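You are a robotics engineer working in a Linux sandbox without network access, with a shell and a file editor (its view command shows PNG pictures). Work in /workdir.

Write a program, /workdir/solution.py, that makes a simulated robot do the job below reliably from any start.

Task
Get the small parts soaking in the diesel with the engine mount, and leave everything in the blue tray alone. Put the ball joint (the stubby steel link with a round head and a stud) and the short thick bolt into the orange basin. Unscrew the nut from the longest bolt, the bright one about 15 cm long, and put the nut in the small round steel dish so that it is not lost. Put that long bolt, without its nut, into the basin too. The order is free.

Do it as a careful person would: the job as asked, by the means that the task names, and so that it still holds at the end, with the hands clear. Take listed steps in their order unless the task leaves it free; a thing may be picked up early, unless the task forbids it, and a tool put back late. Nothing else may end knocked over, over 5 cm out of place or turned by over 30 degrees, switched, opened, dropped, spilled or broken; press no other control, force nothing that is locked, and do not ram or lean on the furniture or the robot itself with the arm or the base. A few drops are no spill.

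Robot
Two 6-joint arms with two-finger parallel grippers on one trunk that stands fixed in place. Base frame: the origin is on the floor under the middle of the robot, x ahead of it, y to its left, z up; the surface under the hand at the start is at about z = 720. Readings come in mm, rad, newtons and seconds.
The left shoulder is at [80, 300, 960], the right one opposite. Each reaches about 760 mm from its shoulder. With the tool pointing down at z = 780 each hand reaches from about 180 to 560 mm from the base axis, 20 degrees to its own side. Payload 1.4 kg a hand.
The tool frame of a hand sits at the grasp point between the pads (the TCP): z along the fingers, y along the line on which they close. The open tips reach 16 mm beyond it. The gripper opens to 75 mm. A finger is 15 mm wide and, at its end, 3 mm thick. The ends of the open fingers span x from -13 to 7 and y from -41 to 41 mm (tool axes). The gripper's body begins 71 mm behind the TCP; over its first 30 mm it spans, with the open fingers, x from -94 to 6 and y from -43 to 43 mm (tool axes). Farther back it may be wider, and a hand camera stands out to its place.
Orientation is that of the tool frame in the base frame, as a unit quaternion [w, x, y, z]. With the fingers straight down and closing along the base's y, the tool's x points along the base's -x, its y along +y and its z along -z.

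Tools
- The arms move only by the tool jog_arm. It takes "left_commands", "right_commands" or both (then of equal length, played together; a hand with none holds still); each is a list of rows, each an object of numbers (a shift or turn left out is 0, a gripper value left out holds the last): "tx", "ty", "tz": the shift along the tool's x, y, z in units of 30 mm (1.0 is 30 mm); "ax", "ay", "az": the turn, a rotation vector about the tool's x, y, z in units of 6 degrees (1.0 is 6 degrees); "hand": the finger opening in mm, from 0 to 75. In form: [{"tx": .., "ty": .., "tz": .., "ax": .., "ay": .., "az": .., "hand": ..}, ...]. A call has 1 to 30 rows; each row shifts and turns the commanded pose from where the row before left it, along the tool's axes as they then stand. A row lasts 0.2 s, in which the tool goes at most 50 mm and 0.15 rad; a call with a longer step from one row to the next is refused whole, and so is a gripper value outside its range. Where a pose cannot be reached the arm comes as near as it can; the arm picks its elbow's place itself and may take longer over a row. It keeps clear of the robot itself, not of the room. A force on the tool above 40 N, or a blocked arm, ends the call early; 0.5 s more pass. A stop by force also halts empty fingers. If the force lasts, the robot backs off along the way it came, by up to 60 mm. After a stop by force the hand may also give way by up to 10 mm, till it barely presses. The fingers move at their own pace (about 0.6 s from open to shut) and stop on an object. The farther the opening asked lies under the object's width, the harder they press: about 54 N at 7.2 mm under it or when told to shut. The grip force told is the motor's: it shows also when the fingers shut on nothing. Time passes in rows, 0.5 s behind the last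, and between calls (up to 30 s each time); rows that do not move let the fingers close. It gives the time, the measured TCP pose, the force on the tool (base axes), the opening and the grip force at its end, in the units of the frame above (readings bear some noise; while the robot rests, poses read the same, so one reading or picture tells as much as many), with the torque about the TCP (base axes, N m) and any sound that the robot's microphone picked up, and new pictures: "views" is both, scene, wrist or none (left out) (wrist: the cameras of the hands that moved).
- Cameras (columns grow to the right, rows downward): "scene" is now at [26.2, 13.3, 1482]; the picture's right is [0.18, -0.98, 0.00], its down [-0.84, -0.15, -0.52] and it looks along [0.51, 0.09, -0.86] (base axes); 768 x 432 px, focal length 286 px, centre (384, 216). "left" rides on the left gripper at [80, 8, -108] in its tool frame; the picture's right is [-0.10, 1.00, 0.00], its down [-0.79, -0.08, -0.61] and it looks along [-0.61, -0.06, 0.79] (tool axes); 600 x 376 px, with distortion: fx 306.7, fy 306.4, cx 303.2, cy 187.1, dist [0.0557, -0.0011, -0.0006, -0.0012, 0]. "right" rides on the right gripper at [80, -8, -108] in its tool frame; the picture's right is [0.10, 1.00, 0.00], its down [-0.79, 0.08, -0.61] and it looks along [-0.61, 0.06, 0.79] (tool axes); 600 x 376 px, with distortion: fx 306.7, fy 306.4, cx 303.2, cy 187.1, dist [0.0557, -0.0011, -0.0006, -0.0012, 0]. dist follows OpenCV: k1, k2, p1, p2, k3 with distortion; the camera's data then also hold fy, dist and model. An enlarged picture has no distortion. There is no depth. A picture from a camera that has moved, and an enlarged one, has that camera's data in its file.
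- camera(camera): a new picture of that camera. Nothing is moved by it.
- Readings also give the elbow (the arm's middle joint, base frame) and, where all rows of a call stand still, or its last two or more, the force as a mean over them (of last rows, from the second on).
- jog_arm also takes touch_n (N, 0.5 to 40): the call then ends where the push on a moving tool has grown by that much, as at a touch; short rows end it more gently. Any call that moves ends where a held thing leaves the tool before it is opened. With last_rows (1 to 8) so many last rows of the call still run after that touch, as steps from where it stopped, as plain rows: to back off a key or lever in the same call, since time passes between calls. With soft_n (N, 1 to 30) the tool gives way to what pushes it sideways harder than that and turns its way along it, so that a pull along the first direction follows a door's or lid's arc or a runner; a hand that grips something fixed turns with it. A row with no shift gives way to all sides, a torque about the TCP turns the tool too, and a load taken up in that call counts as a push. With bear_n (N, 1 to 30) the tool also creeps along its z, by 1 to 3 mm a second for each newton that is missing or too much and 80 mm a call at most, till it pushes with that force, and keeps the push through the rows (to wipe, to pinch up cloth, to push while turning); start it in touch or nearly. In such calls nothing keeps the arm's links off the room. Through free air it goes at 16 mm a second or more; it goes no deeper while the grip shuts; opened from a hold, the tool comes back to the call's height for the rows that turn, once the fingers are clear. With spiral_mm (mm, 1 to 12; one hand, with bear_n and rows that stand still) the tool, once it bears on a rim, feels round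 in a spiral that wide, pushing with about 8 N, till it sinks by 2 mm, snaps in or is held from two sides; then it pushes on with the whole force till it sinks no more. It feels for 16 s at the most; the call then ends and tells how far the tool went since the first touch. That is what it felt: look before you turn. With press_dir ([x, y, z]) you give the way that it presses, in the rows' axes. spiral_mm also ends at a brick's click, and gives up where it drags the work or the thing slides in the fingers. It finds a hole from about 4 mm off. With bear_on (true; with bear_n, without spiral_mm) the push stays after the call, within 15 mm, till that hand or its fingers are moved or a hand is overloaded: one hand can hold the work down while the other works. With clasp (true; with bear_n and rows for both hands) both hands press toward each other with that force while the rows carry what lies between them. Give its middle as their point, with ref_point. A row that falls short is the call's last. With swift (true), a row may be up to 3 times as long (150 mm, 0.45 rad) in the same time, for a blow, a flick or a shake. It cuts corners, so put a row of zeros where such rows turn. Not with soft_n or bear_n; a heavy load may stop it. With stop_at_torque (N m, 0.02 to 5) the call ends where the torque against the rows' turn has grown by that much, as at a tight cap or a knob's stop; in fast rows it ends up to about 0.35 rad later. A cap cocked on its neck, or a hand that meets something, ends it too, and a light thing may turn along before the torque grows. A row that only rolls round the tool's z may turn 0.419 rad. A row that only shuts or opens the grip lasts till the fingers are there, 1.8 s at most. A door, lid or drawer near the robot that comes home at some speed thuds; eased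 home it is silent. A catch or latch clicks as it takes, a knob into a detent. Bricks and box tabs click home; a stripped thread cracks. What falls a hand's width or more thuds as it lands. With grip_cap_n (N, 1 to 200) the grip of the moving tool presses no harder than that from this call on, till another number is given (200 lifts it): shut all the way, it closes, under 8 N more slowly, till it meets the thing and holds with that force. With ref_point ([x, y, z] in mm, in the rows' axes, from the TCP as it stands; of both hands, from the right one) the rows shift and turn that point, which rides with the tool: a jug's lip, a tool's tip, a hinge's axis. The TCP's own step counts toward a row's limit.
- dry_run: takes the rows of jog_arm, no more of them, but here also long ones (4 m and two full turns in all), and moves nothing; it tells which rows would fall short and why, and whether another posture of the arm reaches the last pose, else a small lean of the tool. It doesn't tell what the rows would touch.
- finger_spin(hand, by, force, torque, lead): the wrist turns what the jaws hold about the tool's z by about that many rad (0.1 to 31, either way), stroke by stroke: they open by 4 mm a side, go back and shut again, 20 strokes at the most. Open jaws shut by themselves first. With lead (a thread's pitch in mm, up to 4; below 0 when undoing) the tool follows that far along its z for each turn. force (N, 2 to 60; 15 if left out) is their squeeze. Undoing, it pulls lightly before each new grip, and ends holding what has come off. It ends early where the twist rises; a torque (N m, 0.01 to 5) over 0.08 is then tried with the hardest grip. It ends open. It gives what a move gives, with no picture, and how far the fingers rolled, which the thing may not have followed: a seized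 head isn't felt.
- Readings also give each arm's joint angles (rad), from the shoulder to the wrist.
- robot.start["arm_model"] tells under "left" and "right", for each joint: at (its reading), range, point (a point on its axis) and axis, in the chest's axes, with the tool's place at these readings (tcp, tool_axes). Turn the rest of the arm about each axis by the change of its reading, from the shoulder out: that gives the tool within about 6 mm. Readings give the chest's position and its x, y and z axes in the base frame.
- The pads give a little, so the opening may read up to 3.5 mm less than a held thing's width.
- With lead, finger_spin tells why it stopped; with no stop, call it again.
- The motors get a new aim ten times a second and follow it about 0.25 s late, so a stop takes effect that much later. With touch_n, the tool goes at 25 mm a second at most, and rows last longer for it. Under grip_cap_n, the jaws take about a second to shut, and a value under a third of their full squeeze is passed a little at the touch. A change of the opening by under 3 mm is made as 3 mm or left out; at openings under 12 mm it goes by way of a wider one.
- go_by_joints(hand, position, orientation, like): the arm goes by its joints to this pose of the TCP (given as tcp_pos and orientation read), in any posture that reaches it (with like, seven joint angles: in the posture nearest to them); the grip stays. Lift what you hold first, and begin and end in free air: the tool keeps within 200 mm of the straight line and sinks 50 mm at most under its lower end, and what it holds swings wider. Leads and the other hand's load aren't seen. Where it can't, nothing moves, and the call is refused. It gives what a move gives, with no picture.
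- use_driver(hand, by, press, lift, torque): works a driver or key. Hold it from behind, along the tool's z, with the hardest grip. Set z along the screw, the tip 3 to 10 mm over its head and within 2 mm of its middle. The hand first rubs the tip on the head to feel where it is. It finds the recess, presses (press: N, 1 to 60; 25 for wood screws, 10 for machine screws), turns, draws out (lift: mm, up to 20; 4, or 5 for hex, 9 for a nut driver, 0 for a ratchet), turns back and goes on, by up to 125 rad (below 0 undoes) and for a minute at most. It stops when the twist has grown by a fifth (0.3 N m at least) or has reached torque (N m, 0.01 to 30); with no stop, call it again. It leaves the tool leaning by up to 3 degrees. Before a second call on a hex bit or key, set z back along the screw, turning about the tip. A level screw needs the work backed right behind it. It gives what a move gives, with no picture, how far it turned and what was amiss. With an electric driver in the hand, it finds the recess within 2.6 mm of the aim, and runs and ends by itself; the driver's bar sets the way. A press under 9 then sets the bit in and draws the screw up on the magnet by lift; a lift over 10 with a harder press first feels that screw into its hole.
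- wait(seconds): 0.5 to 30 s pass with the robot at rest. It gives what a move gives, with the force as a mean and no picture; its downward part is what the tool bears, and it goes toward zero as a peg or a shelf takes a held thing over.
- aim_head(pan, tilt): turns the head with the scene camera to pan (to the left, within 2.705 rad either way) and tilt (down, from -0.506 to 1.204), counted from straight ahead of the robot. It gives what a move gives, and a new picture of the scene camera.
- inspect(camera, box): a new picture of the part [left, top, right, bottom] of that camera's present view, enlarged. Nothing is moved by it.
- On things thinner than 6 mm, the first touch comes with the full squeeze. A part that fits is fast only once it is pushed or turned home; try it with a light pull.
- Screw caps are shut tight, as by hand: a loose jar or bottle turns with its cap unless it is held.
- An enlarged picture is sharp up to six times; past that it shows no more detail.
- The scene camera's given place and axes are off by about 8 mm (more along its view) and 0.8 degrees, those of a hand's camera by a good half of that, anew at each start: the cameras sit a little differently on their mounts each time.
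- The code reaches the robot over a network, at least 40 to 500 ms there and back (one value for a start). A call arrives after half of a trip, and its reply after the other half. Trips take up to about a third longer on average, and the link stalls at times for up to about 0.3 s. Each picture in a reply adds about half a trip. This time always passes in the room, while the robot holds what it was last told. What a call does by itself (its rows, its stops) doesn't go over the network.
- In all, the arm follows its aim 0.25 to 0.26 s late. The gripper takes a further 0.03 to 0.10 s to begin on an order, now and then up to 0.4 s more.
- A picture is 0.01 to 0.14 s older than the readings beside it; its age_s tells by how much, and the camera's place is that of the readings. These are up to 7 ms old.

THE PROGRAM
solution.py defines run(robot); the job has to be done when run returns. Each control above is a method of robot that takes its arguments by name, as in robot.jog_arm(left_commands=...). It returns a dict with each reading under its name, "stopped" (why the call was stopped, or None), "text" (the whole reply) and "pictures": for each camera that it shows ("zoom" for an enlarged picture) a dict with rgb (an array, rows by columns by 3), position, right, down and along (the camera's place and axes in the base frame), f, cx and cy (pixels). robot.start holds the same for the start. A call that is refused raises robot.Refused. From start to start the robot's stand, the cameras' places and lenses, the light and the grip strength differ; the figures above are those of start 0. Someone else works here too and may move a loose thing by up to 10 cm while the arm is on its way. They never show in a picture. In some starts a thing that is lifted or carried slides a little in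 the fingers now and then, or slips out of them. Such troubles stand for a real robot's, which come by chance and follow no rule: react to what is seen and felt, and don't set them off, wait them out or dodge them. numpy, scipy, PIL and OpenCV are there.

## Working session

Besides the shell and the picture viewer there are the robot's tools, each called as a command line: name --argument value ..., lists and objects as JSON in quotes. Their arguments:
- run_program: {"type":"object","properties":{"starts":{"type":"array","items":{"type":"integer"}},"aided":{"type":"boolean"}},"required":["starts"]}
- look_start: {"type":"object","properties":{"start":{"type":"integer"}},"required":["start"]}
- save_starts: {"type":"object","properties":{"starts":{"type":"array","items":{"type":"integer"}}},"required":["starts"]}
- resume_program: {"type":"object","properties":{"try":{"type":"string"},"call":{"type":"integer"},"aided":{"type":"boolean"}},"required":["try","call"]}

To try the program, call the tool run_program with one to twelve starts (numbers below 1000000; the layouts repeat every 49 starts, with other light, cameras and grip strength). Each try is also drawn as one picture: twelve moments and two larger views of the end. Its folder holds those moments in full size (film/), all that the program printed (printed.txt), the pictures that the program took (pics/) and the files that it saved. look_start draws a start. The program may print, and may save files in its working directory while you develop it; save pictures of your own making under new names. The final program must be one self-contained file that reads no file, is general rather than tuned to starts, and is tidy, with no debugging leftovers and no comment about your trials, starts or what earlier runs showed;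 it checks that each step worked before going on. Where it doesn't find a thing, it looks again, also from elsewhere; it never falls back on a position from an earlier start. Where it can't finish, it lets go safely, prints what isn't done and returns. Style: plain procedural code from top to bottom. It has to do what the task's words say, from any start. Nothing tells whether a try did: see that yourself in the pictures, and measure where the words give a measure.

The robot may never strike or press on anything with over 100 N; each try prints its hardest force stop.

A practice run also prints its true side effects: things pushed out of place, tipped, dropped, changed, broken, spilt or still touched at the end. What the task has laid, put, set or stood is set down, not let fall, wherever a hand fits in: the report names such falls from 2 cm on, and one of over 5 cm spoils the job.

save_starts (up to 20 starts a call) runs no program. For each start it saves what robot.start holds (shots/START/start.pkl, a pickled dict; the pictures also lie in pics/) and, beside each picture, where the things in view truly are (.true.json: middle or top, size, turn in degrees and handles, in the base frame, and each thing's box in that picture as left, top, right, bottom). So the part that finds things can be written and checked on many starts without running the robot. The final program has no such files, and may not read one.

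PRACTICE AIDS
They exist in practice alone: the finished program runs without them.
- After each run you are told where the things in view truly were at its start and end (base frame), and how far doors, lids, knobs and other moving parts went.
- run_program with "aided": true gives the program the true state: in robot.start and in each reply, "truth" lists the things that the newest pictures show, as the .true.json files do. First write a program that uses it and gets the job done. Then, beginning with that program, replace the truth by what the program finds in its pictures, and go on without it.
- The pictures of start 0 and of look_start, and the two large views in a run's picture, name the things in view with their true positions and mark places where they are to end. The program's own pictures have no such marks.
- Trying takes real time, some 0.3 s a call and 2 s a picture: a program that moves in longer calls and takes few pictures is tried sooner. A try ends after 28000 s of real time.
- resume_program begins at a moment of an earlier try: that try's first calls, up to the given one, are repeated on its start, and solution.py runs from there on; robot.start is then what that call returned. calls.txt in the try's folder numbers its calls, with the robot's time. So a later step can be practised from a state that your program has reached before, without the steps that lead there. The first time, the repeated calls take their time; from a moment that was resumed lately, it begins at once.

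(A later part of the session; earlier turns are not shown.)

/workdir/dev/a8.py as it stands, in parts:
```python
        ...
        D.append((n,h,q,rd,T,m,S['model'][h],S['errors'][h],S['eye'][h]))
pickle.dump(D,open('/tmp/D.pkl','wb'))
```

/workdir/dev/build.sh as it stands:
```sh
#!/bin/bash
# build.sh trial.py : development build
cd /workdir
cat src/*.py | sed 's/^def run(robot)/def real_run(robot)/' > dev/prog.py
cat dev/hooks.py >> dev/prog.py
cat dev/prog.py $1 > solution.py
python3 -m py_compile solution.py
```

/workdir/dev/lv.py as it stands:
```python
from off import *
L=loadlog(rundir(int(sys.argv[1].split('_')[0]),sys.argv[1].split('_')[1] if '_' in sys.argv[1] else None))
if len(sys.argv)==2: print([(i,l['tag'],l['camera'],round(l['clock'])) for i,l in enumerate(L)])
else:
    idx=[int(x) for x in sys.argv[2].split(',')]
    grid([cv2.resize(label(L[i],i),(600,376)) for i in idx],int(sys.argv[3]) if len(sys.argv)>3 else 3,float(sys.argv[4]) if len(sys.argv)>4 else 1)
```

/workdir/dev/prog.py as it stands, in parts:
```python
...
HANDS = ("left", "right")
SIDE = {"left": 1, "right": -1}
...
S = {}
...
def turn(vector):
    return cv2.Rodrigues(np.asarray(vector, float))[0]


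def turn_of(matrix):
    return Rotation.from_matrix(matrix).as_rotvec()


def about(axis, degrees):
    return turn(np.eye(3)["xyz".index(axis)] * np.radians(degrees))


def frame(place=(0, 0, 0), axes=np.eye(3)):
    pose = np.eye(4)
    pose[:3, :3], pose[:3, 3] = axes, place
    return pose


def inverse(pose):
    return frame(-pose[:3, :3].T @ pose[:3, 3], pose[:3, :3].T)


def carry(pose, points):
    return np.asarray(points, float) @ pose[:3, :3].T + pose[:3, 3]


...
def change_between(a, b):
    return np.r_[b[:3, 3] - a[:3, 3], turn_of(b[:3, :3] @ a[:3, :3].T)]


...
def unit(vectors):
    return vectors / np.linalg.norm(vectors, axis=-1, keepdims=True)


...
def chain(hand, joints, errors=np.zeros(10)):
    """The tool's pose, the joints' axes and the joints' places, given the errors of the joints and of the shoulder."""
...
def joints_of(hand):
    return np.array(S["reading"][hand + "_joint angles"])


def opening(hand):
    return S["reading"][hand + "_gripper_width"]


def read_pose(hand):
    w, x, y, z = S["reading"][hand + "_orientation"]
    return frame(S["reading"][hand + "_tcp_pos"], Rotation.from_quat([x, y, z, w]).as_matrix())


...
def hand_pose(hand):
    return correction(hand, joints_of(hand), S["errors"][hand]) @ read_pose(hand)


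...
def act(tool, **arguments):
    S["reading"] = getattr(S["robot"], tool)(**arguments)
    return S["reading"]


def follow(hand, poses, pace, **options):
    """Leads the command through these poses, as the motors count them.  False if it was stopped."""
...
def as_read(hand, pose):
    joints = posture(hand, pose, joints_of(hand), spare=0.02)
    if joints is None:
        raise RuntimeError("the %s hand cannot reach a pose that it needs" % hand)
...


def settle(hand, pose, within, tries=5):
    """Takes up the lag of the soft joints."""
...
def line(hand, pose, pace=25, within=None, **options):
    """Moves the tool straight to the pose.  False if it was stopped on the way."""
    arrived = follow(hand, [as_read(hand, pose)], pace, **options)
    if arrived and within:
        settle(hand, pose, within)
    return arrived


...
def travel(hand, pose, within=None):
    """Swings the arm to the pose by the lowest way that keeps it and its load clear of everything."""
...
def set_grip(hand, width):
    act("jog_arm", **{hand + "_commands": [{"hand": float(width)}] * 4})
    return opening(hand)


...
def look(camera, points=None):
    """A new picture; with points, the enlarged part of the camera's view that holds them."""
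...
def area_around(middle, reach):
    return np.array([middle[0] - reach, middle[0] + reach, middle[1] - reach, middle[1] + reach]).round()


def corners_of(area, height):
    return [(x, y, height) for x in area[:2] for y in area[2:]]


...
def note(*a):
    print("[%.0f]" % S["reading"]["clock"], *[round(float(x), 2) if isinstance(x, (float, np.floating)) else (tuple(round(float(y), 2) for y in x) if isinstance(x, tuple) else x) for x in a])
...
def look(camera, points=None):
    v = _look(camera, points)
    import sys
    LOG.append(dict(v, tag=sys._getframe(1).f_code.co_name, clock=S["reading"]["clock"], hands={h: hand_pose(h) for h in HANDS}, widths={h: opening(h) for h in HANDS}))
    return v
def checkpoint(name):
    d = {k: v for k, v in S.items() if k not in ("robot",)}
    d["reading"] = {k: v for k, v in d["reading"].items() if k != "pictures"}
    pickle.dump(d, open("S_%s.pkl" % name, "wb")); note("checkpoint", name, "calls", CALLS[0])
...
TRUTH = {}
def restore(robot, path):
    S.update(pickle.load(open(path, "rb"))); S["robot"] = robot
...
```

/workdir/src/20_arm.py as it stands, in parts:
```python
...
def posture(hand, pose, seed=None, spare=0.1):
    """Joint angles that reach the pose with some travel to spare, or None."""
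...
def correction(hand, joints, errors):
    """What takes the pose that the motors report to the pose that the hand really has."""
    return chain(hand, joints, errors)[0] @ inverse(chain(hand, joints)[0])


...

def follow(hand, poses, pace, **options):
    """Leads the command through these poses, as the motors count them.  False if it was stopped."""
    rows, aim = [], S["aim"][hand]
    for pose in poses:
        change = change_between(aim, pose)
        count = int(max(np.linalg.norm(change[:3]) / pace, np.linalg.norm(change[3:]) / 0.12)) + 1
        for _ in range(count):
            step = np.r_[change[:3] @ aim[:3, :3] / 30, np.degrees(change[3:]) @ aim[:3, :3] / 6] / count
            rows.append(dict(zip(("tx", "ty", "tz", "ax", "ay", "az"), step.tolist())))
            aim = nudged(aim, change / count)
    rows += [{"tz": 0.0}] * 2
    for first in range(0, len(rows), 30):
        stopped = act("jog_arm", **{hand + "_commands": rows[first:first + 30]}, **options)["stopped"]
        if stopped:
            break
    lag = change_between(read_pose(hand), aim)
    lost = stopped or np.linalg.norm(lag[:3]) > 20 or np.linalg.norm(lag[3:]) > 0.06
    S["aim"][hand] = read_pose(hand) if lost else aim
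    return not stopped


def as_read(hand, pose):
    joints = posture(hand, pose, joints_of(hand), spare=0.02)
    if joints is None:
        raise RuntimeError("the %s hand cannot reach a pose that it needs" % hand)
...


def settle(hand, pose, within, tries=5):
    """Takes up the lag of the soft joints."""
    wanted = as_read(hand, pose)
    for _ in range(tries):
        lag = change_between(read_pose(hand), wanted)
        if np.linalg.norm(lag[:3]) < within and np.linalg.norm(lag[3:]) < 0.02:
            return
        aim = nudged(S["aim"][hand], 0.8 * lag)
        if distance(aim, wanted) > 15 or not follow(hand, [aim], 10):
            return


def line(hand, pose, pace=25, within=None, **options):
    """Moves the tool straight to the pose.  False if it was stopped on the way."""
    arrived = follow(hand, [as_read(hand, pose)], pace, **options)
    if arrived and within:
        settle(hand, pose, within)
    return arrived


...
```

```bash
cd /workdir; cat > dev/a9.py <<'E'
from off import *
D=pickle.load(open('/tmp/D.pkl','rb'))
S['chest']=np.array([0,0,960.])
def model(h,q,rd,x):
    dq=np.insert(x[:6],2,0).copy()
    dq[4]+=x[12]*np.sin(q[1]+q[3]+q[4]); dq[1]+=x[13]*(chain(h,q)[2][4,:2]-[80,300*SIDE[h]]).dot(chain(h,q)[2][4,:2]-[80,300*SIDE[h]])**.5/400
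    sh=frame((60,300*SIDE[h],920))
    P=sh@frame(x[6:9],turn([x[9],x[10],0]))@inverse(sh)@chain(h,q+dq)[0]@inverse(chain(h,q)[0])@rd
    return P@frame(x[14:17],turn(x[17:20]))
for n in (11,12):
  for h in HANDS:
    rows=[d for d in D if d[0]==n and d[1]==h and len(d[5][0])>30]; S['model']={h:rows[0][6]}
    for name,sp in (('base',[0,0,0,0]),('tilt',[.01,0,0,0]),('sag',[0,.02,0,0]),('tilt+sag',[.01,.02,0,0]),('+sh',[.01,.02,.01,0]),('+tool',[.01,.02,0,3])):
        spread=np.r_[[0.01]*3,[0.04]*3,[20]*3,[sp[0]]*2,0,sp[1],sp[2],[sp[3]]*3,[0.004]*3]
        def res(z):
            x=z*spread
            return np.r_[np.ravel([change_between(model(h,d[2],d[3],x),d[4])/[.7,.7,.7,.004,.004,.004] for d in rows]),z]
        f=least_squares(res,np.zeros(20),loss='soft_l1'); x=f.x*spread; r=f.fun[:-20].reshape(-1,6)
        print(n,h[0],len(rows),'%-9s'%name,'cost',round(f.cost),'dq',np.degrees(x[:6]).round(1),'b',x[6:9].round(0),'tilt,sag',np.degrees(x[[9,10,12,13]]).round(1),'t',x[14:17].round(1),'res',(r.std(0)*[.7,.7,.7,.23,.23,.23]).round(1))
E
python3 dev/a9.py
```

```text
11 l 7 base      cost 15 dq [-0.2  0.4  0.3 -4.7 -1.6 -1.9] b [-17.   2.   7.] tilt,sag [ 0.  0.  0. -0.] t [-0. -0. -0.] res [1.  0.3 0.4 0.1 0.4 0.1]
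11 l 7 tilt      cost 15 dq [-0.2  0.3  0.3 -4.7 -1.8 -1.9] b [-17.   3.   8.] tilt,sag [0.2 0.2 0.  0. ] t [-0. -0.  0.] res [0.9 0.3 0.4 0.2 0.4 0.1]
11 l 7 sag       cost 10 dq [-0.3 -0.2 -0.1 -4.  -1.6 -1.9] b [-17.   2.   2.] tilt,sag [ 0.  -0.   0.8 -0. ] t [-0.  0. -0.] res [0.5 0.2 0.6 0.2 0.2 0.1]
11 l 7 tilt+sag  cost 9 dq [-0.3 -0.1 -0.1 -3.9 -1.9 -1.9] b [-17.   2.   2.] tilt,sag [ 0.3 -0.1  0.8 -0. ] t [ 0.  0. -0.] res [0.4 0.3 0.6 0.2 0.2 0.1]
11 l 7 +sh       cost 9 dq [-0.3 -0.1 -0.1 -3.8 -1.9 -1.9] b [-17.   2.   1.] tilt,sag [ 0.3 -0.1  0.8 -0.1] t [-0. -0.  0.] res [0.4 0.3 0.6 0.2 0.2 0.1]
11 l 7 +tool     cost 9 dq [-0.3 -0.2 -0.  -3.8 -1.8 -2. ] b [-16.   2.   1.] tilt,sag [ 0.2 -0.2  0.8  0. ] t [-0.1 -0.4 -0.2] res [0.4 0.3 0.5 0.2 0.2 0.1]
11 r 11 base      cost 50 dq [-0.4  0.2  0.3 -2.6 -1.2  0.3] b [-9. -2.  4.] tilt,sag [ 0. -0.  0.  0.] t [0. 0. 0.] res [1.4 0.9 2.3 0.5 0.3 0.1]
11 r 11 tilt      cost 31 dq [-0.4  1.3 -0.2 -2.4 -1.3  0.3] b [-10.  -2.   3.] tilt,sag [-0.3 -0.9  0.   0. ] t [0. 0. 0.] res [1.4 1.  0.6 0.3 0.3 0.1]
11 r 11 sag       cost 39 dq [-0.5 -0.4  0.2 -2.2 -1.2  0.3] b [-9. -2.  0.] tilt,sag [-0.   0.   0.8 -0. ] t [-0.  0.  0.] res [0.9 0.7 2.  0.4 0.4 0.1]
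11 r 11 tilt+sag  cost 22 dq [-0.5  0.5 -0.2 -2.  -1.3  0.3] b [-9. -2. -1.] tilt,sag [-0.2 -0.8  0.7  0. ] t [ 0. -0. -0.] res [1.  0.8 0.2 0.2 0.3 0.1]
11 r 11 +sh       cost 21 dq [-0.5  0.3 -0.2 -2.1 -1.3  0.3] b [-9. -2. -1.] tilt,sag [-0.2 -0.8  0.7  0.3] t [ 0.  0. -0.] res [1.  0.8 0.2 0.2 0.3 0.1]
11 r 11 +tool     cost 16 dq [-0.5  0.2 -0.1 -1.7 -1.2  0.2] b [-8. -2. -4.] tilt,sag [-0.2 -0.8  0.5 -0. ] t [-0.7  0.3 -1.5] res [0.8 0.5 0.2 0.3 0.2 0.1]
12 l 8 base      cost 27 dq [-0.   0.6  0.3 -6.2  0.1 -0.4] b [-23.  -0.   9.] tilt,sag [-0.  0. -0. -0.] t [ 0. -0.  0.] res [0.6 1.2 0.9 0.4 0.2 0.3]
12 l 8 tilt      cost 26 dq [-0.   0.4  0.2 -6.2  0.2 -0.4] b [-24.  -0.   9.] tilt,sag [-0.1  0.2  0.  -0. ] t [0. 0. 0.] res [0.6 1.2 1.  0.4 0.2 0.3]
12 l 8 sag       cost 24 dq [-0.   0.3  0.2 -6.   0.1 -0.4] b [-23.  -0.   7.] tilt,sag [-0.   0.   0.5 -0. ] t [ 0. -0.  0.] res [0.4 1.2 0.8 0.4 0.3 0.3]
12 l 8 tilt+sag  cost 24 dq [-0.   0.2  0.2 -6.   0.2 -0.4] b [-23.  -0.   7.] tilt,sag [-0.1  0.1  0.5  0. ] t [ 0. -0. -0.] res [0.3 1.2 0.8 0.4 0.3 0.3]
12 l 8 +sh       cost 24 dq [-0.   0.2  0.2 -6.   0.2 -0.4] b [-23.  -0.   7.] tilt,sag [-0.1  0.1  0.5  0.1] t [ 0.  0. -0.] res [0.3 1.2 0.8 0.4 0.3 0.3]
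12 l 8 +tool     cost 22 dq [-0.1 -0.   0.  -5.4  0.2 -0.6] b [-22.  -1.   1.] tilt,sag [-0.1 -0.   0.2  0. ] t [ 0.2 -0.4 -2.3] res [0.3 1.2 0.8 0.4 0.2 0.3]
12 r 12 base      cost 38 dq [ 0.5  0.5 -0.2 -1.8  2.2  4.7] b [-8. -2.  4.] tilt,sag [ 0.  0. -0. -0.] t [ 0. -0. -0.] res [0.9 0.6 1.4 0.3 0.3 0. ]
12 r 12 tilt      cost 25 dq [ 0.6  1.3 -0.4 -1.8  2.2  4.8] b [-9. -2.  4.] tilt,sag [-0.1 -0.6  0.  -0. ] t [ 0. -0.  0.] res [0.9 0.6 0.8 0.1 0.2 0.1]
12 r 12 sag       cost 24 dq [ 0.5 -0.1 -0.4 -1.4  2.2  4.7] b [-8. -1.  0.] tilt,sag [-0.  -0.   0.9 -0. ] t [-0.  0. -0.] res [0.2 0.5 0.9 0.2 0.3 0. ]
12 r 12 tilt+sag  cost 15 dq [ 0.5  0.6 -0.5 -1.4  2.2  4.8] b [-9. -2.  0.] tilt,sag [-0.  -0.6  0.8 -0. ] t [ 0.  0. -0.] res [0.3 0.5 0.5 0.1 0.2 0.1]
12 r 12 +sh       cost 14 dq [ 0.5  0.4 -0.5 -1.5  2.2  4.8] b [-9. -2.  0.] tilt,sag [-0.  -0.6  0.8  0.3] t [-0. -0.  0.] res [0.3 0.5 0.5 0.1 0.2 0.1]
12 r 12 +tool     cost 11 dq [ 0.6  0.4 -0.7 -1.1  2.3  4.6] b [-8. -1. -3.] tilt,sag [ 0.  -0.5  0.6  0. ] t [-0.4  0.3 -1.2] res [0.4 0.3 0.4 0.1 0.2 0.1]
```

```bash
cd /workdir; cat > dev/t4.py <<'E'
def tr(*names):
    TRUTH.clear(); look("scene"); look('left')
    for n in names:
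        t=TRUTH.get(n)
        if t: note('   truth',n,t['centre'],'yaw',t.get('yaw'),'tilt',t.get('tilt'))
def spin(**k):
    r=act('finger_spin',hand='left',**k); print(r['text'][:r['text'].find('clock')][:500] if 0 else [l for l in r['text'].split('\n') if not l.startswith(('left_','right_','chest','head','clock'))])
    note('q',joints_of('left'),'w',opening('left'),opening('right'),'tcp',carry(inverse(S['B']),hand_pose('left')[:3,3]),'R',hand_pose('right')[:3,3])
def trial(robot):
    restore(robot,'/workdir/runs/010_start1/S_held.pkl'); S['reading']=robot.wait(seconds=0.5)
    nut=np.array([438,280,871.]); ax=unit(nut-[452,270,826])
    B=hand_pose('right')@inverse(S['GR']); print(B[:3,0],ax)
    R=turn(np.cross(B[:3,0],ax))@B[:3,:3]; B=S['B']=frame(nut-49*ax,R)
    L=lambda a,roll:B@frame((a,0,0),about('y',-90)@about('z',180+roll))
    set_grip('left',30)
    box=lambda:corners_of(area_around(nut,35),nut[2])
    travel('left',L(130,-45),within=1.5)
    for roll in (45,-80,-45):
        line('left',L(105,roll),within=1); look('left',box())
    line('left',L(80,-45),within=1); look('left',box())
    line('left',L(59,-45),pace=6,within=0.7); look('left',box()); look('scene',box()); look('right')
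    note('q',joints_of('left'),'tcp',carry(inverse(S['B']),hand_pose('left')[:3,3]),'R',hand_pose('right')[:3,3])
    checkpoint('on')
    spin(by=-1.0,lead=-1.5,force=20); look('left',box())
    spin(by=-6.3,lead=-1.5,force=20); look('left',box()); tr('longest bolt','bolt nut')
    spin(by=-31,lead=-1.5,force=20); look('left',box()); look('scene',box()); tr('longest bolt','bolt nut')
    checkpoint('sp')
E
dev/build.sh dev/t4.py
```

```text
(no output)
```

resume_program --try "010_start1" --call 102 --aided true

```text
start 1: the program ran to its end; ended at 356 s after 45 calls; force stops 0; side effects: long bolt is still touched; picture: runs/013_start1/film.png
truly, at the start (base frame, mm): ball joint middle [456.0, -253.0, 730.0], turned -90.0 degrees; wash basin middle [640.0, 0.0, 789.0], turned -90.0 degrees; thick short bolt middle [389.0, -170.0, 727.0], turned -90.0 degrees; longest bolt middle [427.0, 270.0, 728.0], turned -90.0 degrees; bolt nut middle [378.0, 270.0, 728.0], turned -90.0 degrees; ball stud middle [479.0, -284.0, 732.0], turned to -0.0 degrees (shut 0.0, open 22.0); steel parts dish middle [670.0, 320.0, 741.0], turned -90.0 degrees; wash rag middle [599.0, -91.0, 733.0], its own corners [[570.0, -119.0, 750.0], [632.0, -120.0, 740.0], [629.0, -61.0, 724.0], [568.0, -60.0, 729.0]], 96% lying open; emery paper middle [578.0, 27.0, 734.0], its own corners [[570.0, -2.0, 724.0], [609.0, 30.0, 724.0], [583.0, 57.0, 724.0], [545.0, 24.0, 730.0]], 83% lying open; engine mount middle [687.0, 3.0, 793.0], turned 120.0 degrees
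truly, at the end (base frame, mm): ball joint middle [456.0, -253.0, 730.0], turned -90.0 degrees; wash basin middle [640.0, 0.0, 789.0], turned -90.0 degrees; longest bolt middle [444.0, 274.0, 825.0], turned -124.0 degrees; bolt nut middle [432.0, 285.0, 871.0], turned -13.0 degrees; steel parts dish middle [670.0, 320.0, 741.0], turned -90.0 degrees; emery paper middle [577.0, 26.0, 734.0], its own corners [[570.0, -3.0, 724.0], [608.0, 30.0, 724.0], [583.0, 56.0, 724.0], [545.0, 24.0, 730.0]], 84% lying open; engine mount middle [687.0, 3.0, 793.0], turned 120.0 degrees; wash rag middle [599.0, -91.0, 733.0], its own corners [[571.0, -119.0, 750.0], [632.0, -121.0, 740.0], [629.0, -61.0, 724.0], [568.0, -60.0, 729.0]], 97% lying open
truly, parts that move: ball stud turns from 0 (shut) to 22 (open) degrees: -0 at the start, -0 to -0 on the way, -0 at the end
[-0.27  0.19  0.94] [-0.29  0.21  0.93]
[208] q [-0.06  0.43  0.    1.73  0.77  1.38  0.18] tcp [59.24  0.37 -0.1 ] R [444.65 270.6  826.56]
[208] checkpoint on calls 34
['fingers rolled: -0.995', 'strokes: 1']
[216] q [-0.14  0.37  0.    1.87  0.71  1.37  1.09] w 29.6 8.4 tcp [59.33  0.22 -2.37] R [444.65 270.51 826.47]
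['fingers rolled: -0.716', 'strokes: 3']
[288] q [-0.15  0.28  0.    2.06  0.6   1.37  2.02] w 74.5 8.4 tcp [54.38 -2.06  0.82] R [442.77 270.94 825.94]
[288]    truth longest bolt [446.0, 273.0, 826.0] yaw -124.0 tilt 19
[288]    truth bolt nut [433.0, 283.0, 872.0] yaw -23.0 tilt 19
['fingers rolled: -0.297', 'strokes: 2']
[355] q [-0.15  0.31  0.    2.03  0.58  1.37  1.76] w 74.9 8.4 tcp [49.67 -4.59  1.41] R [441.89 271.4  824.93]
[355]    truth longest bolt [444.0, 274.0, 825.0] yaw -124.0 tilt 19
[355]    truth bolt nut [432.0, 285.0, 871.0] yaw -13.0 tilt 19
[355] checkpoint sp calls 45
real 343 cpu 1
```

```bash
cd /workdir; python3 dev/lv.py 13; python3 dev/lv.py 13 0,2,3,4,5,7,8,11,12 3 0.8; tail -12 runs/013_start1/calls.txt; ls runs/013_start1 runs/013_start1/film
```

```text
[(0, 'trial', 'left', 176), (1, 'trial', 'left', 184), (2, 'trial', 'left', 193), (3, 'trial', 'left', 201), (4, 'trial', 'left', 208), (5, 'trial', 'scene', 208), (6, 'trial', 'right', 208), (7, 'trial', 'left', 216), (8, 'trial', 'left', 288), (9, 'tr', 'scene', 288), (10, 'tr', 'left', 288), (11, 'trial', 'left', 355), (12, 'trial', 'scene', 355), (13, 'tr', 'scene', 355), (14, 'tr', 'left', 355)]
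136 208.4 s camera
137 215.7 s finger_spin
138 215.8 s inspect
139 287.8 s finger_spin
140 287.9 s inspect
141 288.1 s camera
142 288.4 s camera
143 355.4 s finger_spin
144 355.5 s inspect
145 355.8 s inspect
146 356.0 s camera
147 356.2 s camera
runs/013_start1:
S_on.pkl
S_sp.pkl
calls.txt
film
film.png
log.pkl
pics
printed.txt
solution.py

runs/013_start1/film:
00_91s.png
01_104s.png
02_110s.png
03_127s.png
04_143s.png
05_160s.png
06_169s.png
07_191s.png
08_216s.png
09_288s.png
10_355s.png
11_356s.png
```

View /tmp/m.png

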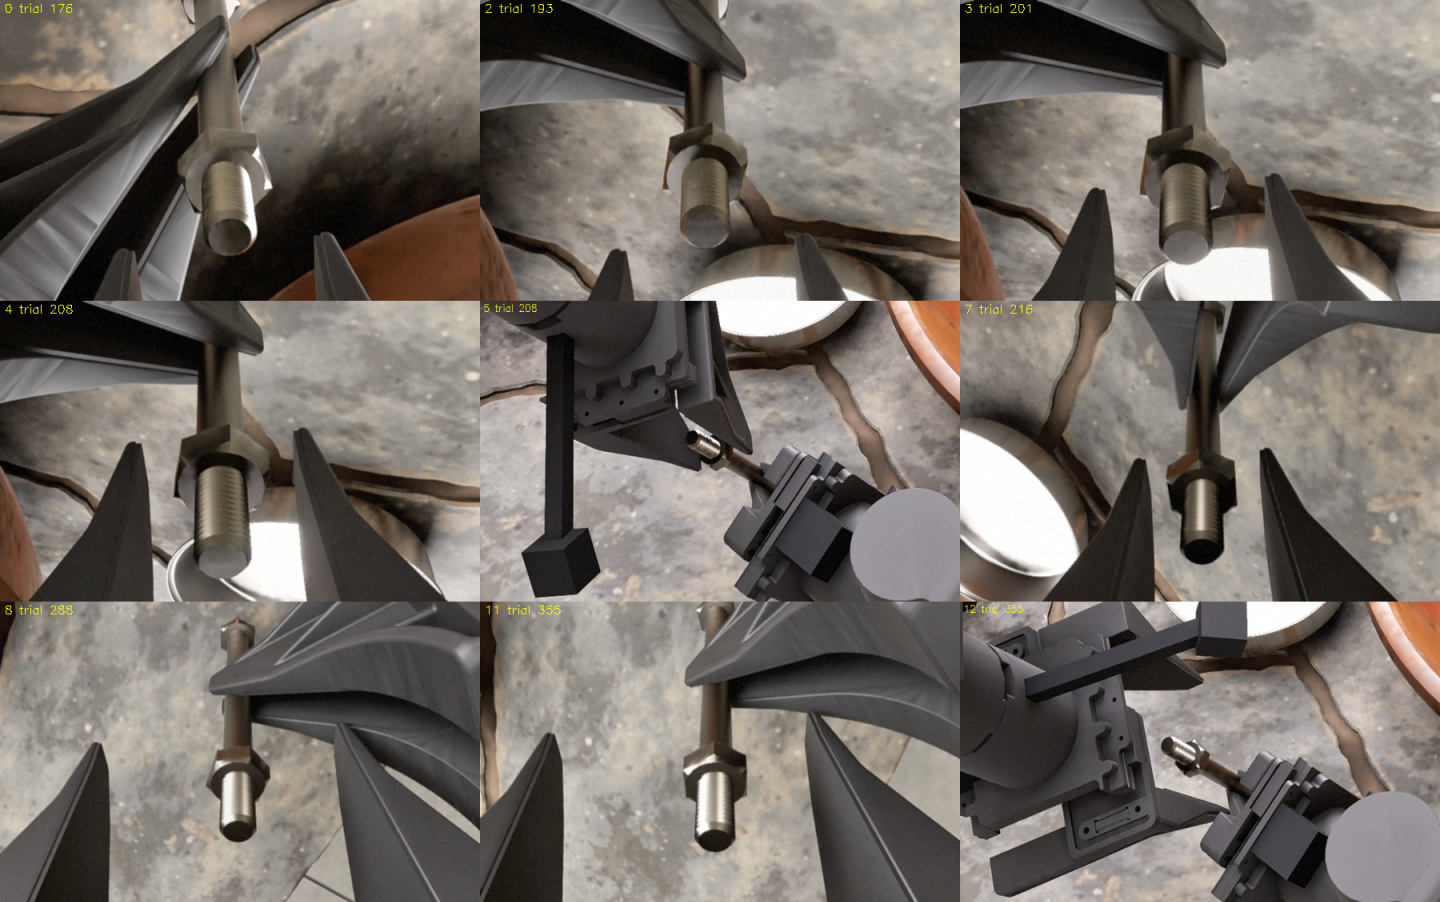

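```bash
cd /workdir; cat > dev/t5.py <<'E'
def tr(*names):
    TRUTH.clear(); look('left')
    for n in names:
        t=TRUTH.get(n)
        if t: note('   truth',n,t['centre'],'yaw',t.get('yaw'),'tilt',t.get('tilt'))
def spin(**k):
    r=act('finger_spin',hand='left',**k); print([l for l in r['text'].split('\n') if not l.startswith(('left_','right_','chest','head','clock'))],[k for k in r if not k.startswith(('left_','right_'))])
    note('q',joints_of('left'),'w',opening('left'),opening('right'),'tcp',carry(inverse(S['B']),hand_pose('left')[:3,3]),'R',hand_pose('right')[:3,3])
    S['aim']['left']=read_pose('left')
def trial(robot):
    restore(robot,'/workdir/runs/013_start1/S_on.pkl'); S['reading']=robot.wait(seconds=0.5)
    B=S['B']; nut=carry(B,(49,0,0))
    L=lambda a,roll:B@frame((a,0,0),about('y',-90)@about('z',180+roll))
    box=lambda:corners_of(area_around(nut,35),nut[2])
    follow('left',[as_read('left',L(59,r)) for r in range(-40,50,7)],10); settle('left',L(59,44),0.7)
    note('q',joints_of('left'),'tcp',carry(inverse(S['B']),hand_pose('left')[:3,3]),'R',hand_pose('right')[:3,3]); look('left',box())
    spin(by=-6.3,lead=-1.5,force=20); look('left',box()); tr('longest bolt','bolt nut')
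    checkpoint('sp')
E
dev/build.sh dev/t5.py
```

```text
(no output)
```

resume_program --try "013_start1" --call 136 --aided true

```text
start 1: the program ran to its end; ended at 258 s after 11 calls; force stops 0; side effects: long bolt is still touched; picture: runs/014_start1/film.png
truly, at the start (base frame, mm): ball joint middle [456.0, -253.0, 730.0], turned -90.0 degrees; wash basin middle [640.0, 0.0, 789.0], turned -90.0 degrees; thick short bolt middle [389.0, -170.0, 727.0], turned -90.0 degrees; longest bolt middle [427.0, 270.0, 728.0], turned -90.0 degrees; bolt nut middle [378.0, 270.0, 728.0], turned -90.0 degrees; ball stud middle [479.0, -284.0, 732.0], turned to -0.0 degrees (shut 0.0, open 22.0); steel parts dish middle [670.0, 320.0, 741.0], turned -90.0 degrees; wash rag middle [599.0, -91.0, 733.0], its own corners [[570.0, -119.0, 750.0], [632.0, -120.0, 740.0], [629.0, -61.0, 724.0], [568.0, -60.0, 729.0]], 96% lying open; emery paper middle [578.0, 27.0, 734.0], its own corners [[570.0, -2.0, 724.0], [609.0, 30.0, 724.0], [583.0, 57.0, 724.0], [545.0, 24.0, 730.0]], 83% lying open; engine mount middle [687.0, 3.0, 793.0], turned 120.0 degrees
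truly, at the end (base frame, mm): ball joint middle [456.0, -253.0, 730.0], turned -90.0 degrees; wash basin middle [640.0, 0.0, 789.0], turned -90.0 degrees; longest bolt middle [445.0, 274.0, 826.0], turned -123.0 degrees; bolt nut middle [432.0, 283.0, 872.0], turned 58.0 degrees; steel parts dish middle [670.0, 320.0, 741.0], turned -90.0 degrees; emery paper middle [577.0, 26.0, 734.0], its own corners [[570.0, -3.0, 724.0], [608.0, 30.0, 724.0], [583.0, 56.0, 724.0], [545.0, 24.0, 730.0]], 84% lying open; engine mount middle [687.0, 3.0, 793.0], turned 120.0 degrees; wash rag middle [599.0, -91.0, 733.0], its own corners [[571.0, -119.0, 750.0], [632.0, -121.0, 740.0], [629.0, -61.0, 724.0], [568.0, -60.0, 729.0]], 97% lying open
truly, parts that move: ball stud turns from 0 (shut) to 22 (open) degrees: -0 at the start, -0 to -0 on the way, -0 at the end
[222] q [ 0.08  0.29  0.    1.92  0.69  1.41 -1.24] tcp [59.14  0.24  0.43] R [443.74 270.89 826.56]
   STOPPED finger_spin the grip shut on nothing
['fingers rolled: -3.159', 'strokes: 3', 'stopped: the grip shut on nothing'] ['stopped', 'text', 'clock', 'chest position', 'chest axes', 'head pan, tilt', 'fingers rolled', 'strokes', 'truth', 'pictures']
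[258] q [-0.19  0.25  0.    2.13  0.57  1.36  2.05] w 0.0 8.4 tcp [ 54.81  -5.4  -20.77] R [443.07 271.25 825.25]
[258]    truth longest bolt [445.0, 274.0, 826.0] yaw -123.0 tilt 19
[258]    truth bolt nut [432.0, 283.0, 872.0] yaw 58.0 tilt 19
[258] checkpoint sp calls 11
real 105 cpu 0
```

```bash
cd /workdir; python3 - <<'E'
p='src/20_arm.py'; s=open(p).read()
s=s.replace('''def follow(hand, poses, pace, **options):
    """Leads the command through these poses, as the motors count them.  False if it was stopped."""
    rows, aim = [], S["aim"][hand]
    for pose in poses:
        change = change_between(aim, pose)
        count = int(max(np.linalg.norm(change[:3]) / pace, np.linalg.norm(change[3:]) / 0.12)) + 1
''','''def follow(hand, poses, pace, grip=None, **options):
    """Sets the grip, then leads the command through these poses, as the motors count them.  False if it was stopped."""
    rows, aim = [] if grip is None else [{"hand": float(grip)}], S["aim"][hand]
    for pose in poses:
        change = change_between(aim, pose)
        count = int(max(np.linalg.norm(change[:3]) / pace, np.linalg.norm(change[3:]) / (0.3 if options.get("swift") else 0.12))) + 1
''')
open(p,'w').write(s)
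E
cat > dev/t6.py <<'E'
def tr(*names):
    TRUTH.clear(); look('left')
    note('   truth',*[(TRUTH[n]['centre'],TRUTH[n].get('yaw'),TRUTH[n].get('tilt')).__repr__() for n in names if n in TRUTH])
def trial(robot):
    restore(robot,'/workdir/runs/013_start1/S_on.pkl'); S['reading']=robot.wait(seconds=0.5)
    G=inverse(hand_pose('right'))@S['B']
    bolt=lambda:hand_pose('right')@G
    L=lambda a,roll:bolt()@frame((a,0,0),about('y',-90)@about('z',180+roll))
    rel=lambda a,roll:(inverse(L(a,roll))@hand_pose('left'))
    def show(tag,a,roll):
        r=rel(a,roll); return '%s %s %4.1f w%4.1f'%(tag,r[:3,3].round(1),np.degrees(turn_of(r[:3,:3]))[2],opening('left'))
    a=56; lo,hi=-105,75
    follow('left',[as_read('left',L(a,r)) for r in np.linspace(-45,hi,9)],10,grip=34,swift=True)
    for k in range(14):
        s0=show('back',a,hi); settle('left',L(a,hi),1.0); s1=show('set',a,hi)
        follow('left',[as_read('left',L(a+0.75*i/12,r)) for i,r in enumerate(np.linspace(hi,lo,13))][1:],10,grip=14,swift=True); a+=0.75
        s2=show('turned',a,lo)
        note(k,s0,s1,s2,hand_pose('right')[:3,3].round(1),joints_of('left')[6])
        if k%4==1: tr('longest bolt','bolt nut')
        follow('left',[as_read('left',L(a,r)) for r in np.linspace(lo,hi,13)][1:],10,grip=34,swift=True)
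    tr('longest bolt','bolt nut'); S['a']=a; S['G']=G
    checkpoint('sp')
E
dev/build.sh dev/t6.py
```

```text
(no output)
```

resume_program --try "013_start1" --call 136 --aided true

```text
start 1: the program crashed; ended at 223 s after 8 calls; force stops 0; side effects: long bolt is still touched; long bolt/cap is still touched; picture: runs/015_start1/film.png
truly, at the start (base frame, mm): ball joint middle [456.0, -253.0, 730.0], turned -90.0 degrees; wash basin middle [640.0, 0.0, 789.0], turned -90.0 degrees; thick short bolt middle [389.0, -170.0, 727.0], turned -90.0 degrees; longest bolt middle [427.0, 270.0, 728.0], turned -90.0 degrees; bolt nut middle [378.0, 270.0, 728.0], turned -90.0 degrees; ball stud middle [479.0, -284.0, 732.0], turned to -0.0 degrees (shut 0.0, open 22.0); steel parts dish middle [670.0, 320.0, 741.0], turned -90.0 degrees; wash rag middle [599.0, -91.0, 733.0], its own corners [[570.0, -119.0, 750.0], [632.0, -120.0, 740.0], [629.0, -61.0, 724.0], [568.0, -60.0, 729.0]], 96% lying open; emery paper middle [578.0, 27.0, 734.0], its own corners [[570.0, -2.0, 724.0], [609.0, 30.0, 724.0], [583.0, 57.0, 724.0], [545.0, 24.0, 730.0]], 83% lying open; engine mount middle [687.0, 3.0, 793.0], turned 120.0 degrees
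truly, at the end (base frame, mm): ball joint middle [456.0, -253.0, 730.0], turned -90.0 degrees; wash basin middle [640.0, 0.0, 789.0], turned -90.0 degrees; longest bolt middle [446.0, 273.0, 826.0], turned -125.0 degrees; bolt nut middle [434.0, 283.0, 873.0], turned 68.0 degrees; steel parts dish middle [670.0, 320.0, 741.0], turned -90.0 degrees; emery paper middle [577.0, 26.0, 734.0], its own corners [[570.0, -3.0, 724.0], [608.0, 30.0, 724.0], [583.0, 56.0, 724.0], [545.0, 24.0, 730.0]], 84% lying open; engine mount middle [687.0, 3.0, 793.0], turned 120.0 degrees; wash rag middle [599.0, -91.0, 733.0], its own corners [[571.0, -119.0, 750.0], [632.0, -121.0, 740.0], [629.0, -61.0, 724.0], [568.0, -60.0, 729.0]], 97% lying open
truly, parts that move: ball stud turns from 0 (shut) to 22 (open) degrees: -0 at the start, -0 to -0 on the way, -0 at the end
[223] 0 back [-0.1  2.4  1.1] -0.3 w34.4 set [-0.  -0.9  0.7] -0.1 w34.4 turned [ 0.2  2.3 -0.9] -0.3 w16.5 [443.6 271.1 826.6] 1.14
real 30 cpu 0
Traceback (most recent call last):
  File "solution.py", line 762, in run
    try: trial(count_calls(robot))
         ~~~~~^^^^^^^^^^^^^^^^^^^^
  File "solution.py", line 784, in trial
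    follow('left',[as_read('left',L(a,r)) for r in np.linspace(lo,hi,13)][1:],10,grip=34,swift=True)
                   ~~~~~~~^^^^^^^^^^^^^^^
  File "solution.py", line 258, in as_read
    raise RuntimeError("the %s hand cannot reach a pose that it needs" % hand)
RuntimeError: the left hand cannot reach a pose that it needs
```

```bash
cd /workdir; python3 - <<'E'
p='src/20_arm.py'; s=open(p).read()
s=s.replace('''def as_read(hand, pose):
    joints = posture(hand, pose, joints_of(hand), spare=0.02)
    if joints is None:
        raise RuntimeError("the %s hand cannot reach a pose that it needs" % hand)
    return inverse(correction(hand, joints, S["errors"][hand])) @ pose
''','''def as_read(hand, poses):
    """What the motors will report along this path of true poses."""
    joints, path = joints_of(hand), []
    for pose in poses:
        joints = posture(hand, pose, joints, spare=0.02)
        if joints is None:
            raise RuntimeError("the %s hand cannot reach a pose that it needs" % hand)
        path.append(inverse(correction(hand, joints, S["errors"][hand])) @ pose)
    return path
''').replace('wanted = as_read(hand, pose)','wanted = as_read(hand, [pose])[0]').replace('follow(hand, [as_read(hand, pose)], pace','follow(hand, as_read(hand, [pose]), pace')
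open(p,'w').write(s)
p='dev/t6.py'; s=open(p).read()
s=s.replace("[as_read('left',L(a,r)) for r in np.linspace(-45,hi,9)]","as_read('left',[L(a,r) for r in np.linspace(-45,hi,9)])")
s=s.replace("[as_read('left',L(a+0.75*i/12,r)) for i,r in enumerate(np.linspace(hi,lo,13))][1:]","as_read('left',[L(a+0.75*i/12,r) for i,r in enumerate(np.linspace(hi,lo,13))])[1:]")
s=s.replace("[as_read('left',L(a,r)) for r in np.linspace(lo,hi,13)][1:]","as_read('left',[L(a,r) for r in np.linspace(lo,hi,13)])[1:]")
s=s.replace("range(14)","range(42)").replace("if k%4==1","if k%6==1 or k>34")
open(p,'w').write(s)
E
dev/build.sh dev/t6.py
```

```text
(no output)
```

resume_program --try "013_start1" --call 136 --aided true

```text
start 1: the program ran to its end; ended at 681 s after 211 calls; force stops 0; side effects: long bolt is still touched; picture: runs/016_start1/film.png
truly, at the start (base frame, mm): ball joint middle [456.0, -253.0, 730.0], turned -90.0 degrees; wash basin middle [640.0, 0.0, 789.0], turned -90.0 degrees; thick short bolt middle [389.0, -170.0, 727.0], turned -90.0 degrees; longest bolt middle [427.0, 270.0, 728.0], turned -90.0 degrees; bolt nut middle [378.0, 270.0, 728.0], turned -90.0 degrees; ball stud middle [479.0, -284.0, 732.0], turned to -0.0 degrees (shut 0.0, open 22.0); steel parts dish middle [670.0, 320.0, 741.0], turned -90.0 degrees; wash rag middle [599.0, -91.0, 733.0], its own corners [[570.0, -119.0, 750.0], [632.0, -120.0, 740.0], [629.0, -61.0, 724.0], [568.0, -60.0, 729.0]], 96% lying open; emery paper middle [578.0, 27.0, 734.0], its own corners [[570.0, -2.0, 724.0], [609.0, 30.0, 724.0], [583.0, 57.0, 724.0], [545.0, 24.0, 730.0]], 83% lying open; engine mount middle [687.0, 3.0, 793.0], turned 120.0 degrees
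truly, at the end (base frame, mm): ball joint middle [456.0, -253.0, 730.0], turned -90.0 degrees; wash basin middle [640.0, 0.0, 789.0], turned -90.0 degrees; thick short bolt middle [389.0, -170.0, 727.0], turned -90.0 degrees; longest bolt middle [443.0, 275.0, 824.0], turned -120.0 degrees; steel parts dish middle [670.0, 320.0, 741.0], turned -90.0 degrees; emery paper middle [577.0, 26.0, 734.0], its own corners [[570.0, -3.0, 724.0], [608.0, 30.0, 724.0], [583.0, 56.0, 724.0], [545.0, 24.0, 730.0]], 84% lying open; stud nut middle [680.0, 40.0, 832.0], turned 120.0 degrees; engine mount middle [687.0, 3.0, 793.0], turned 120.0 degrees; stud nut middle [716.0, -22.0, 832.0], turned 120.0 degrees; wash rag middle [599.0, -91.0, 733.0], its own corners [[571.0, -119.0, 750.0], [632.0, -121.0, 740.0], [629.0, -61.0, 724.0], [568.0, -60.0, 729.0]], 97% lying open
truly, parts that move: ball stud turns from 0 (shut) to 22 (open) degrees: -0 at the start, -0 to -0 on the way, -0 at the end
 turned [-2.9  3.8 -0. ]  0.1 w16.7 [440.5 272.3 824. ] 1.11
[553] 30 back [ 3.4 -0.9  0.5] -0.4 w33.6 set [-0.3  0.2 -0.6] -0.2 w33.6 turned [-3.2  3.7 -1.5]  0.1 w16.5 [440.7 272.1 823.7] 1.11
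[563] 31 back [ 4.  -1.7  1.2] -0.6 w33.6 set [ 0.  -0.5  0.1]  0.1 w33.6 turned [-2.9  3.7 -0.8]  0.1 w16.7 [440.9 271.9 823.6] 1.11
[563]    truth ([442.0, 276.0, 823.0], -121.0, 19) ([425.0, 292.0, 891.0], -111.0, 19)
[574] 32 back [ 3.7 -2.1  0.3] -0.6 w33.6 set [ 0.5  0.2 -0.2]  0.2 w33.6 turned [-2.6  3.6 -0.7]  0.6 w16.7 [440.8 272.  823.6] 1.1
[584] 33 back [ 4.8 -1.1  0. ] -0.4 w33.6 set [-0.  -0.1  0.5]  0.2 w33.6 turned [-3.   3.4 -0.1]  0.5 w16.7 [440.6 272.2 823.6] 1.1
[594] 34 back [ 4.8 -0.7 -0.1] -0.3 w33.6 set [ 0.3 -0.4  0.1]  0.3 w33.6 turned [-3.1  3.6 -0.6]  0.2 w16.7 [440.5 272.3 823.6] 1.1
[604] 35 back [ 4.7 -1.6  0.1] -0.4 w33.6 set [ 0.7  0.2 -0.5]  0.3 w33.6 turned [-3.   3.5 -1.4]  0.3 w16.5 [440.7 272.1 823.6] 1.1
[604]    truth ([442.0, 276.0, 823.0], -121.0, 19) ([424.0, 293.0, 894.0], -111.0, 19)
[615] 36 back [ 5.2 -0.3 -0.3] -0.3 w33.6 set [-0.3 -0.3  0.3]  0.1 w33.6 turned [-3.7  3.5 -0.3]  0.1 w16.7 [440.9 272.  823.6] 1.1
[615]    truth ([442.0, 276.0, 823.0], -121.0, 19) ([424.0, 293.0, 895.0], 69.0, 19)
[629] 37 back [ 5.8 -0.1  0.2] -0.3 w33.6 set [-0.4 -1.5 -0.4]  0.2 w33.6 turned [-5.   2.8 -1.2]  0.3 w16.3 [440.6 272.2 823.7] 1.1
[629]    truth ([442.0, 276.0, 823.0], -120.0, 19) ([424.0, 293.0, 896.0], -111.0, 19)
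[643] 38 back [ 5.5 -0.8  0.3] -0.4 w34.4 set [-0.5 -0.5  0.4] -0.4 w34.4 turned [-7.1 -0.3  0. ]  0.5 w16.5 [440.5 272.3 823.8] 1.1
[643]    truth ([442.0, 276.0, 823.0], -120.0, 19) ([427.0, 295.0, 897.0], 69.0, 22)
   SOUND ['heard: thud']
[654] 39 back [ 5.7 -1.5  0.2] -0.5 w33.4 set [ 0.4 -0.1 -0.2]  0.3 w33.4 turned [-5.6  1.1  1.4]  0.2 w13.5 [440.8 272.1 824.1] 1.1
[654]    truth ([442.0, 276.0, 823.0], -120.0, 19) ([572.0, 368.0, 728.0], 27.0, 90)
[667] 40 back [ 5.9  0.5 -0.1] -0.2 w33.4 set [-0.5 -0.8  0. ] -0.1 w33.4 turned [-5.4  1.1  0.6]  0.2 w13.5 [441.1 272.  824.4] 1.1
[667]    truth ([443.0, 275.0, 824.0], -120.0, 19) ([572.0, 368.0, 728.0], 27.0, 90)
[676] 41 back [ 7.  -0.2 -0.1] -0.4 w33.4 set [ 0.3  0.4 -0.5]  0.1 w33.4 turned [-5.7  0.7  1.3]  0.1 w13.5 [441.5 271.9 824.7] 1.1
[676]    truth ([443.0, 275.0, 824.0], -120.0, 19) ([572.0, 368.0, 728.0], 27.0, 90)
[680]    truth ([443.0, 275.0, 824.0], -120.0, 19) ([572.0, 368.0, 728.0], 27.0, 90)
[680] checkpoint sp calls 211
real 918 cpu 5
```

```bash
cd /workdir; cut -c1-170 runs/016_start1/printed.txt | awk 'NR<8 || /truth/ || NR%6==0' | head -24; python3 dev/lv.py 16 0,2,4,5,7,8,9,10,11 3 0.7
```

```text
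[218] 0 back [0.8 0.2 2. ] -0.7 w34.4 set [-0.4 -0.3  0.3] -0.3 w34.4 turned [ 0.8  2.3 -1.2]  0.0 w16.5 [443.9 270.7 826.4] 1.14
[228] 1 back [-0.1  0.4  2.1] -0.3 w33.6 set [0.1 0.6 0.2] -0.1 w33.6 turned [-0.2  2.5 -0.8] -0.0 w16.5 [443.  271.3 826.2] 1.14
[228]    truth ([446.0, 274.0, 826.0], -124.0, 19) ([433.0, 284.0, 873.0], -111.0, 19)
[237] 2 back [ 0.5 -0.6  3.3] -0.5 w33.6 set [-0.1  0.7 -0. ] -0.1 w33.6 turned [-0.1  2.6 -0.5] -0.0 w16.7 [442.6 271.4 825.9] 1.14
[248] 3 back [ 0.4 -0.9  3.1] -0.7 w33.6 set [-0.2 -0.6  0.5] -0.2 w33.6 turned [-0.2  3.3 -0.2]  0.1 w16.7 [442.9 271.5 825.8] 1.13
[259] 4 back [ 0.3 -0.5  2.7] -0.6 w33.6 set [-0.4  0.  -0.6]  0.1 w33.6 turned [-0.4  3.4 -1.4] -0.0 w16.5 [442.5 271.7 825.6] 1.13
[270] 5 back [0.9 0.3 2.8] -0.3 w33.6 set [-0.3 -0.8  0.2]  0.0 w33.6 turned [-0.3  3.2  0.1] -0.3 w16.7 [442.6 271.6 825.5] 1.14
[288]    truth ([445.0, 274.0, 825.0], -124.0, 19) ([432.0, 285.0, 876.0], -111.0, 19)
[312] 9 back [ 0.4 -0.7  2.5] -0.5 w33.6 set [ 0.1  0.4 -0.8]  0.0 w33.6 turned [-0.7  2.6 -1. ] -0.1 w16.5 [442.1 271.5 824.9] 1.13
[355]    truth ([444.0, 274.0, 824.0], -123.0, 19) ([430.0, 286.0, 880.0], -111.0, 19)
[367] 14 back [ 2.1 -0.6  2.3] -0.3 w33.6 set [-0.4 -0.3 -0.3] -0.2 w33.6 turned [-1.4  3.  -1.1]  0.1 w16.5 [442.  271.5 824.3] 1.12
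[423]    truth ([444.0, 275.0, 824.0], -123.0, 19) ([428.0, 288.0, 884.0], -111.0, 19)
[495] 25 back [ 1.9 -1.4  1. ] -0.3 w33.6 set [-0.2 -0.3 -0.2]  0.0 w33.6 turned [-1.6  3.4 -0.7]  0.3 w16.7 [441.2 271.9 823.9] 1.11
[495]    truth ([443.0, 275.0, 823.0], -122.0, 19) ([426.0, 290.0, 888.0], -111.0, 19)
[553] 30 back [ 3.4 -0.9  0.5] -0.4 w33.6 set [-0.3  0.2 -0.6] -0.2 w33.6 turned [-3.2  3.7 -1.5]  0.1 w16.5 [440.7 272.1 823.7] 1.11
[563]    truth ([442.0, 276.0, 823.0], -121.0, 19) ([425.0, 292.0, 891.0], -111.0, 19)
[604] 35 back [ 4.7 -1.6  0.1] -0.4 w33.6 set [ 0.7  0.2 -0.5]  0.3 w33.6 turned [-3.   3.5 -1.4]  0.3 w16.5 [440.7 272.1 823.6] 1.1
[604]    truth ([442.0, 276.0, 823.0], -121.0, 19) ([424.0, 293.0, 894.0], -111.0, 19)
[615]    truth ([442.0, 276.0, 823.0], -121.0, 19) ([424.0, 293.0, 895.0], 69.0, 19)
[629]    truth ([442.0, 276.0, 823.0], -120.0, 19) ([424.0, 293.0, 896.0], -111.0, 19)
[643] 38 back [ 5.5 -0.8  0.3] -0.4 w34.4 set [-0.5 -0.5  0.4] -0.4 w34.4 turned [-7.1 -0.3  0. ]  0.5 w16.5 [440.5 272.3 823.8] 1.1
[643]    truth ([442.0, 276.0, 823.0], -120.0, 19) ([427.0, 295.0, 897.0], 69.0, 22)
[654]    truth ([442.0, 276.0, 823.0], -120.0, 19) ([572.0, 368.0, 728.0], 27.0, 90)
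[667]    truth ([443.0, 275.0, 824.0], -120.0, 19) ([572.0, 368.0, 728.0], 27.0, 90)
```

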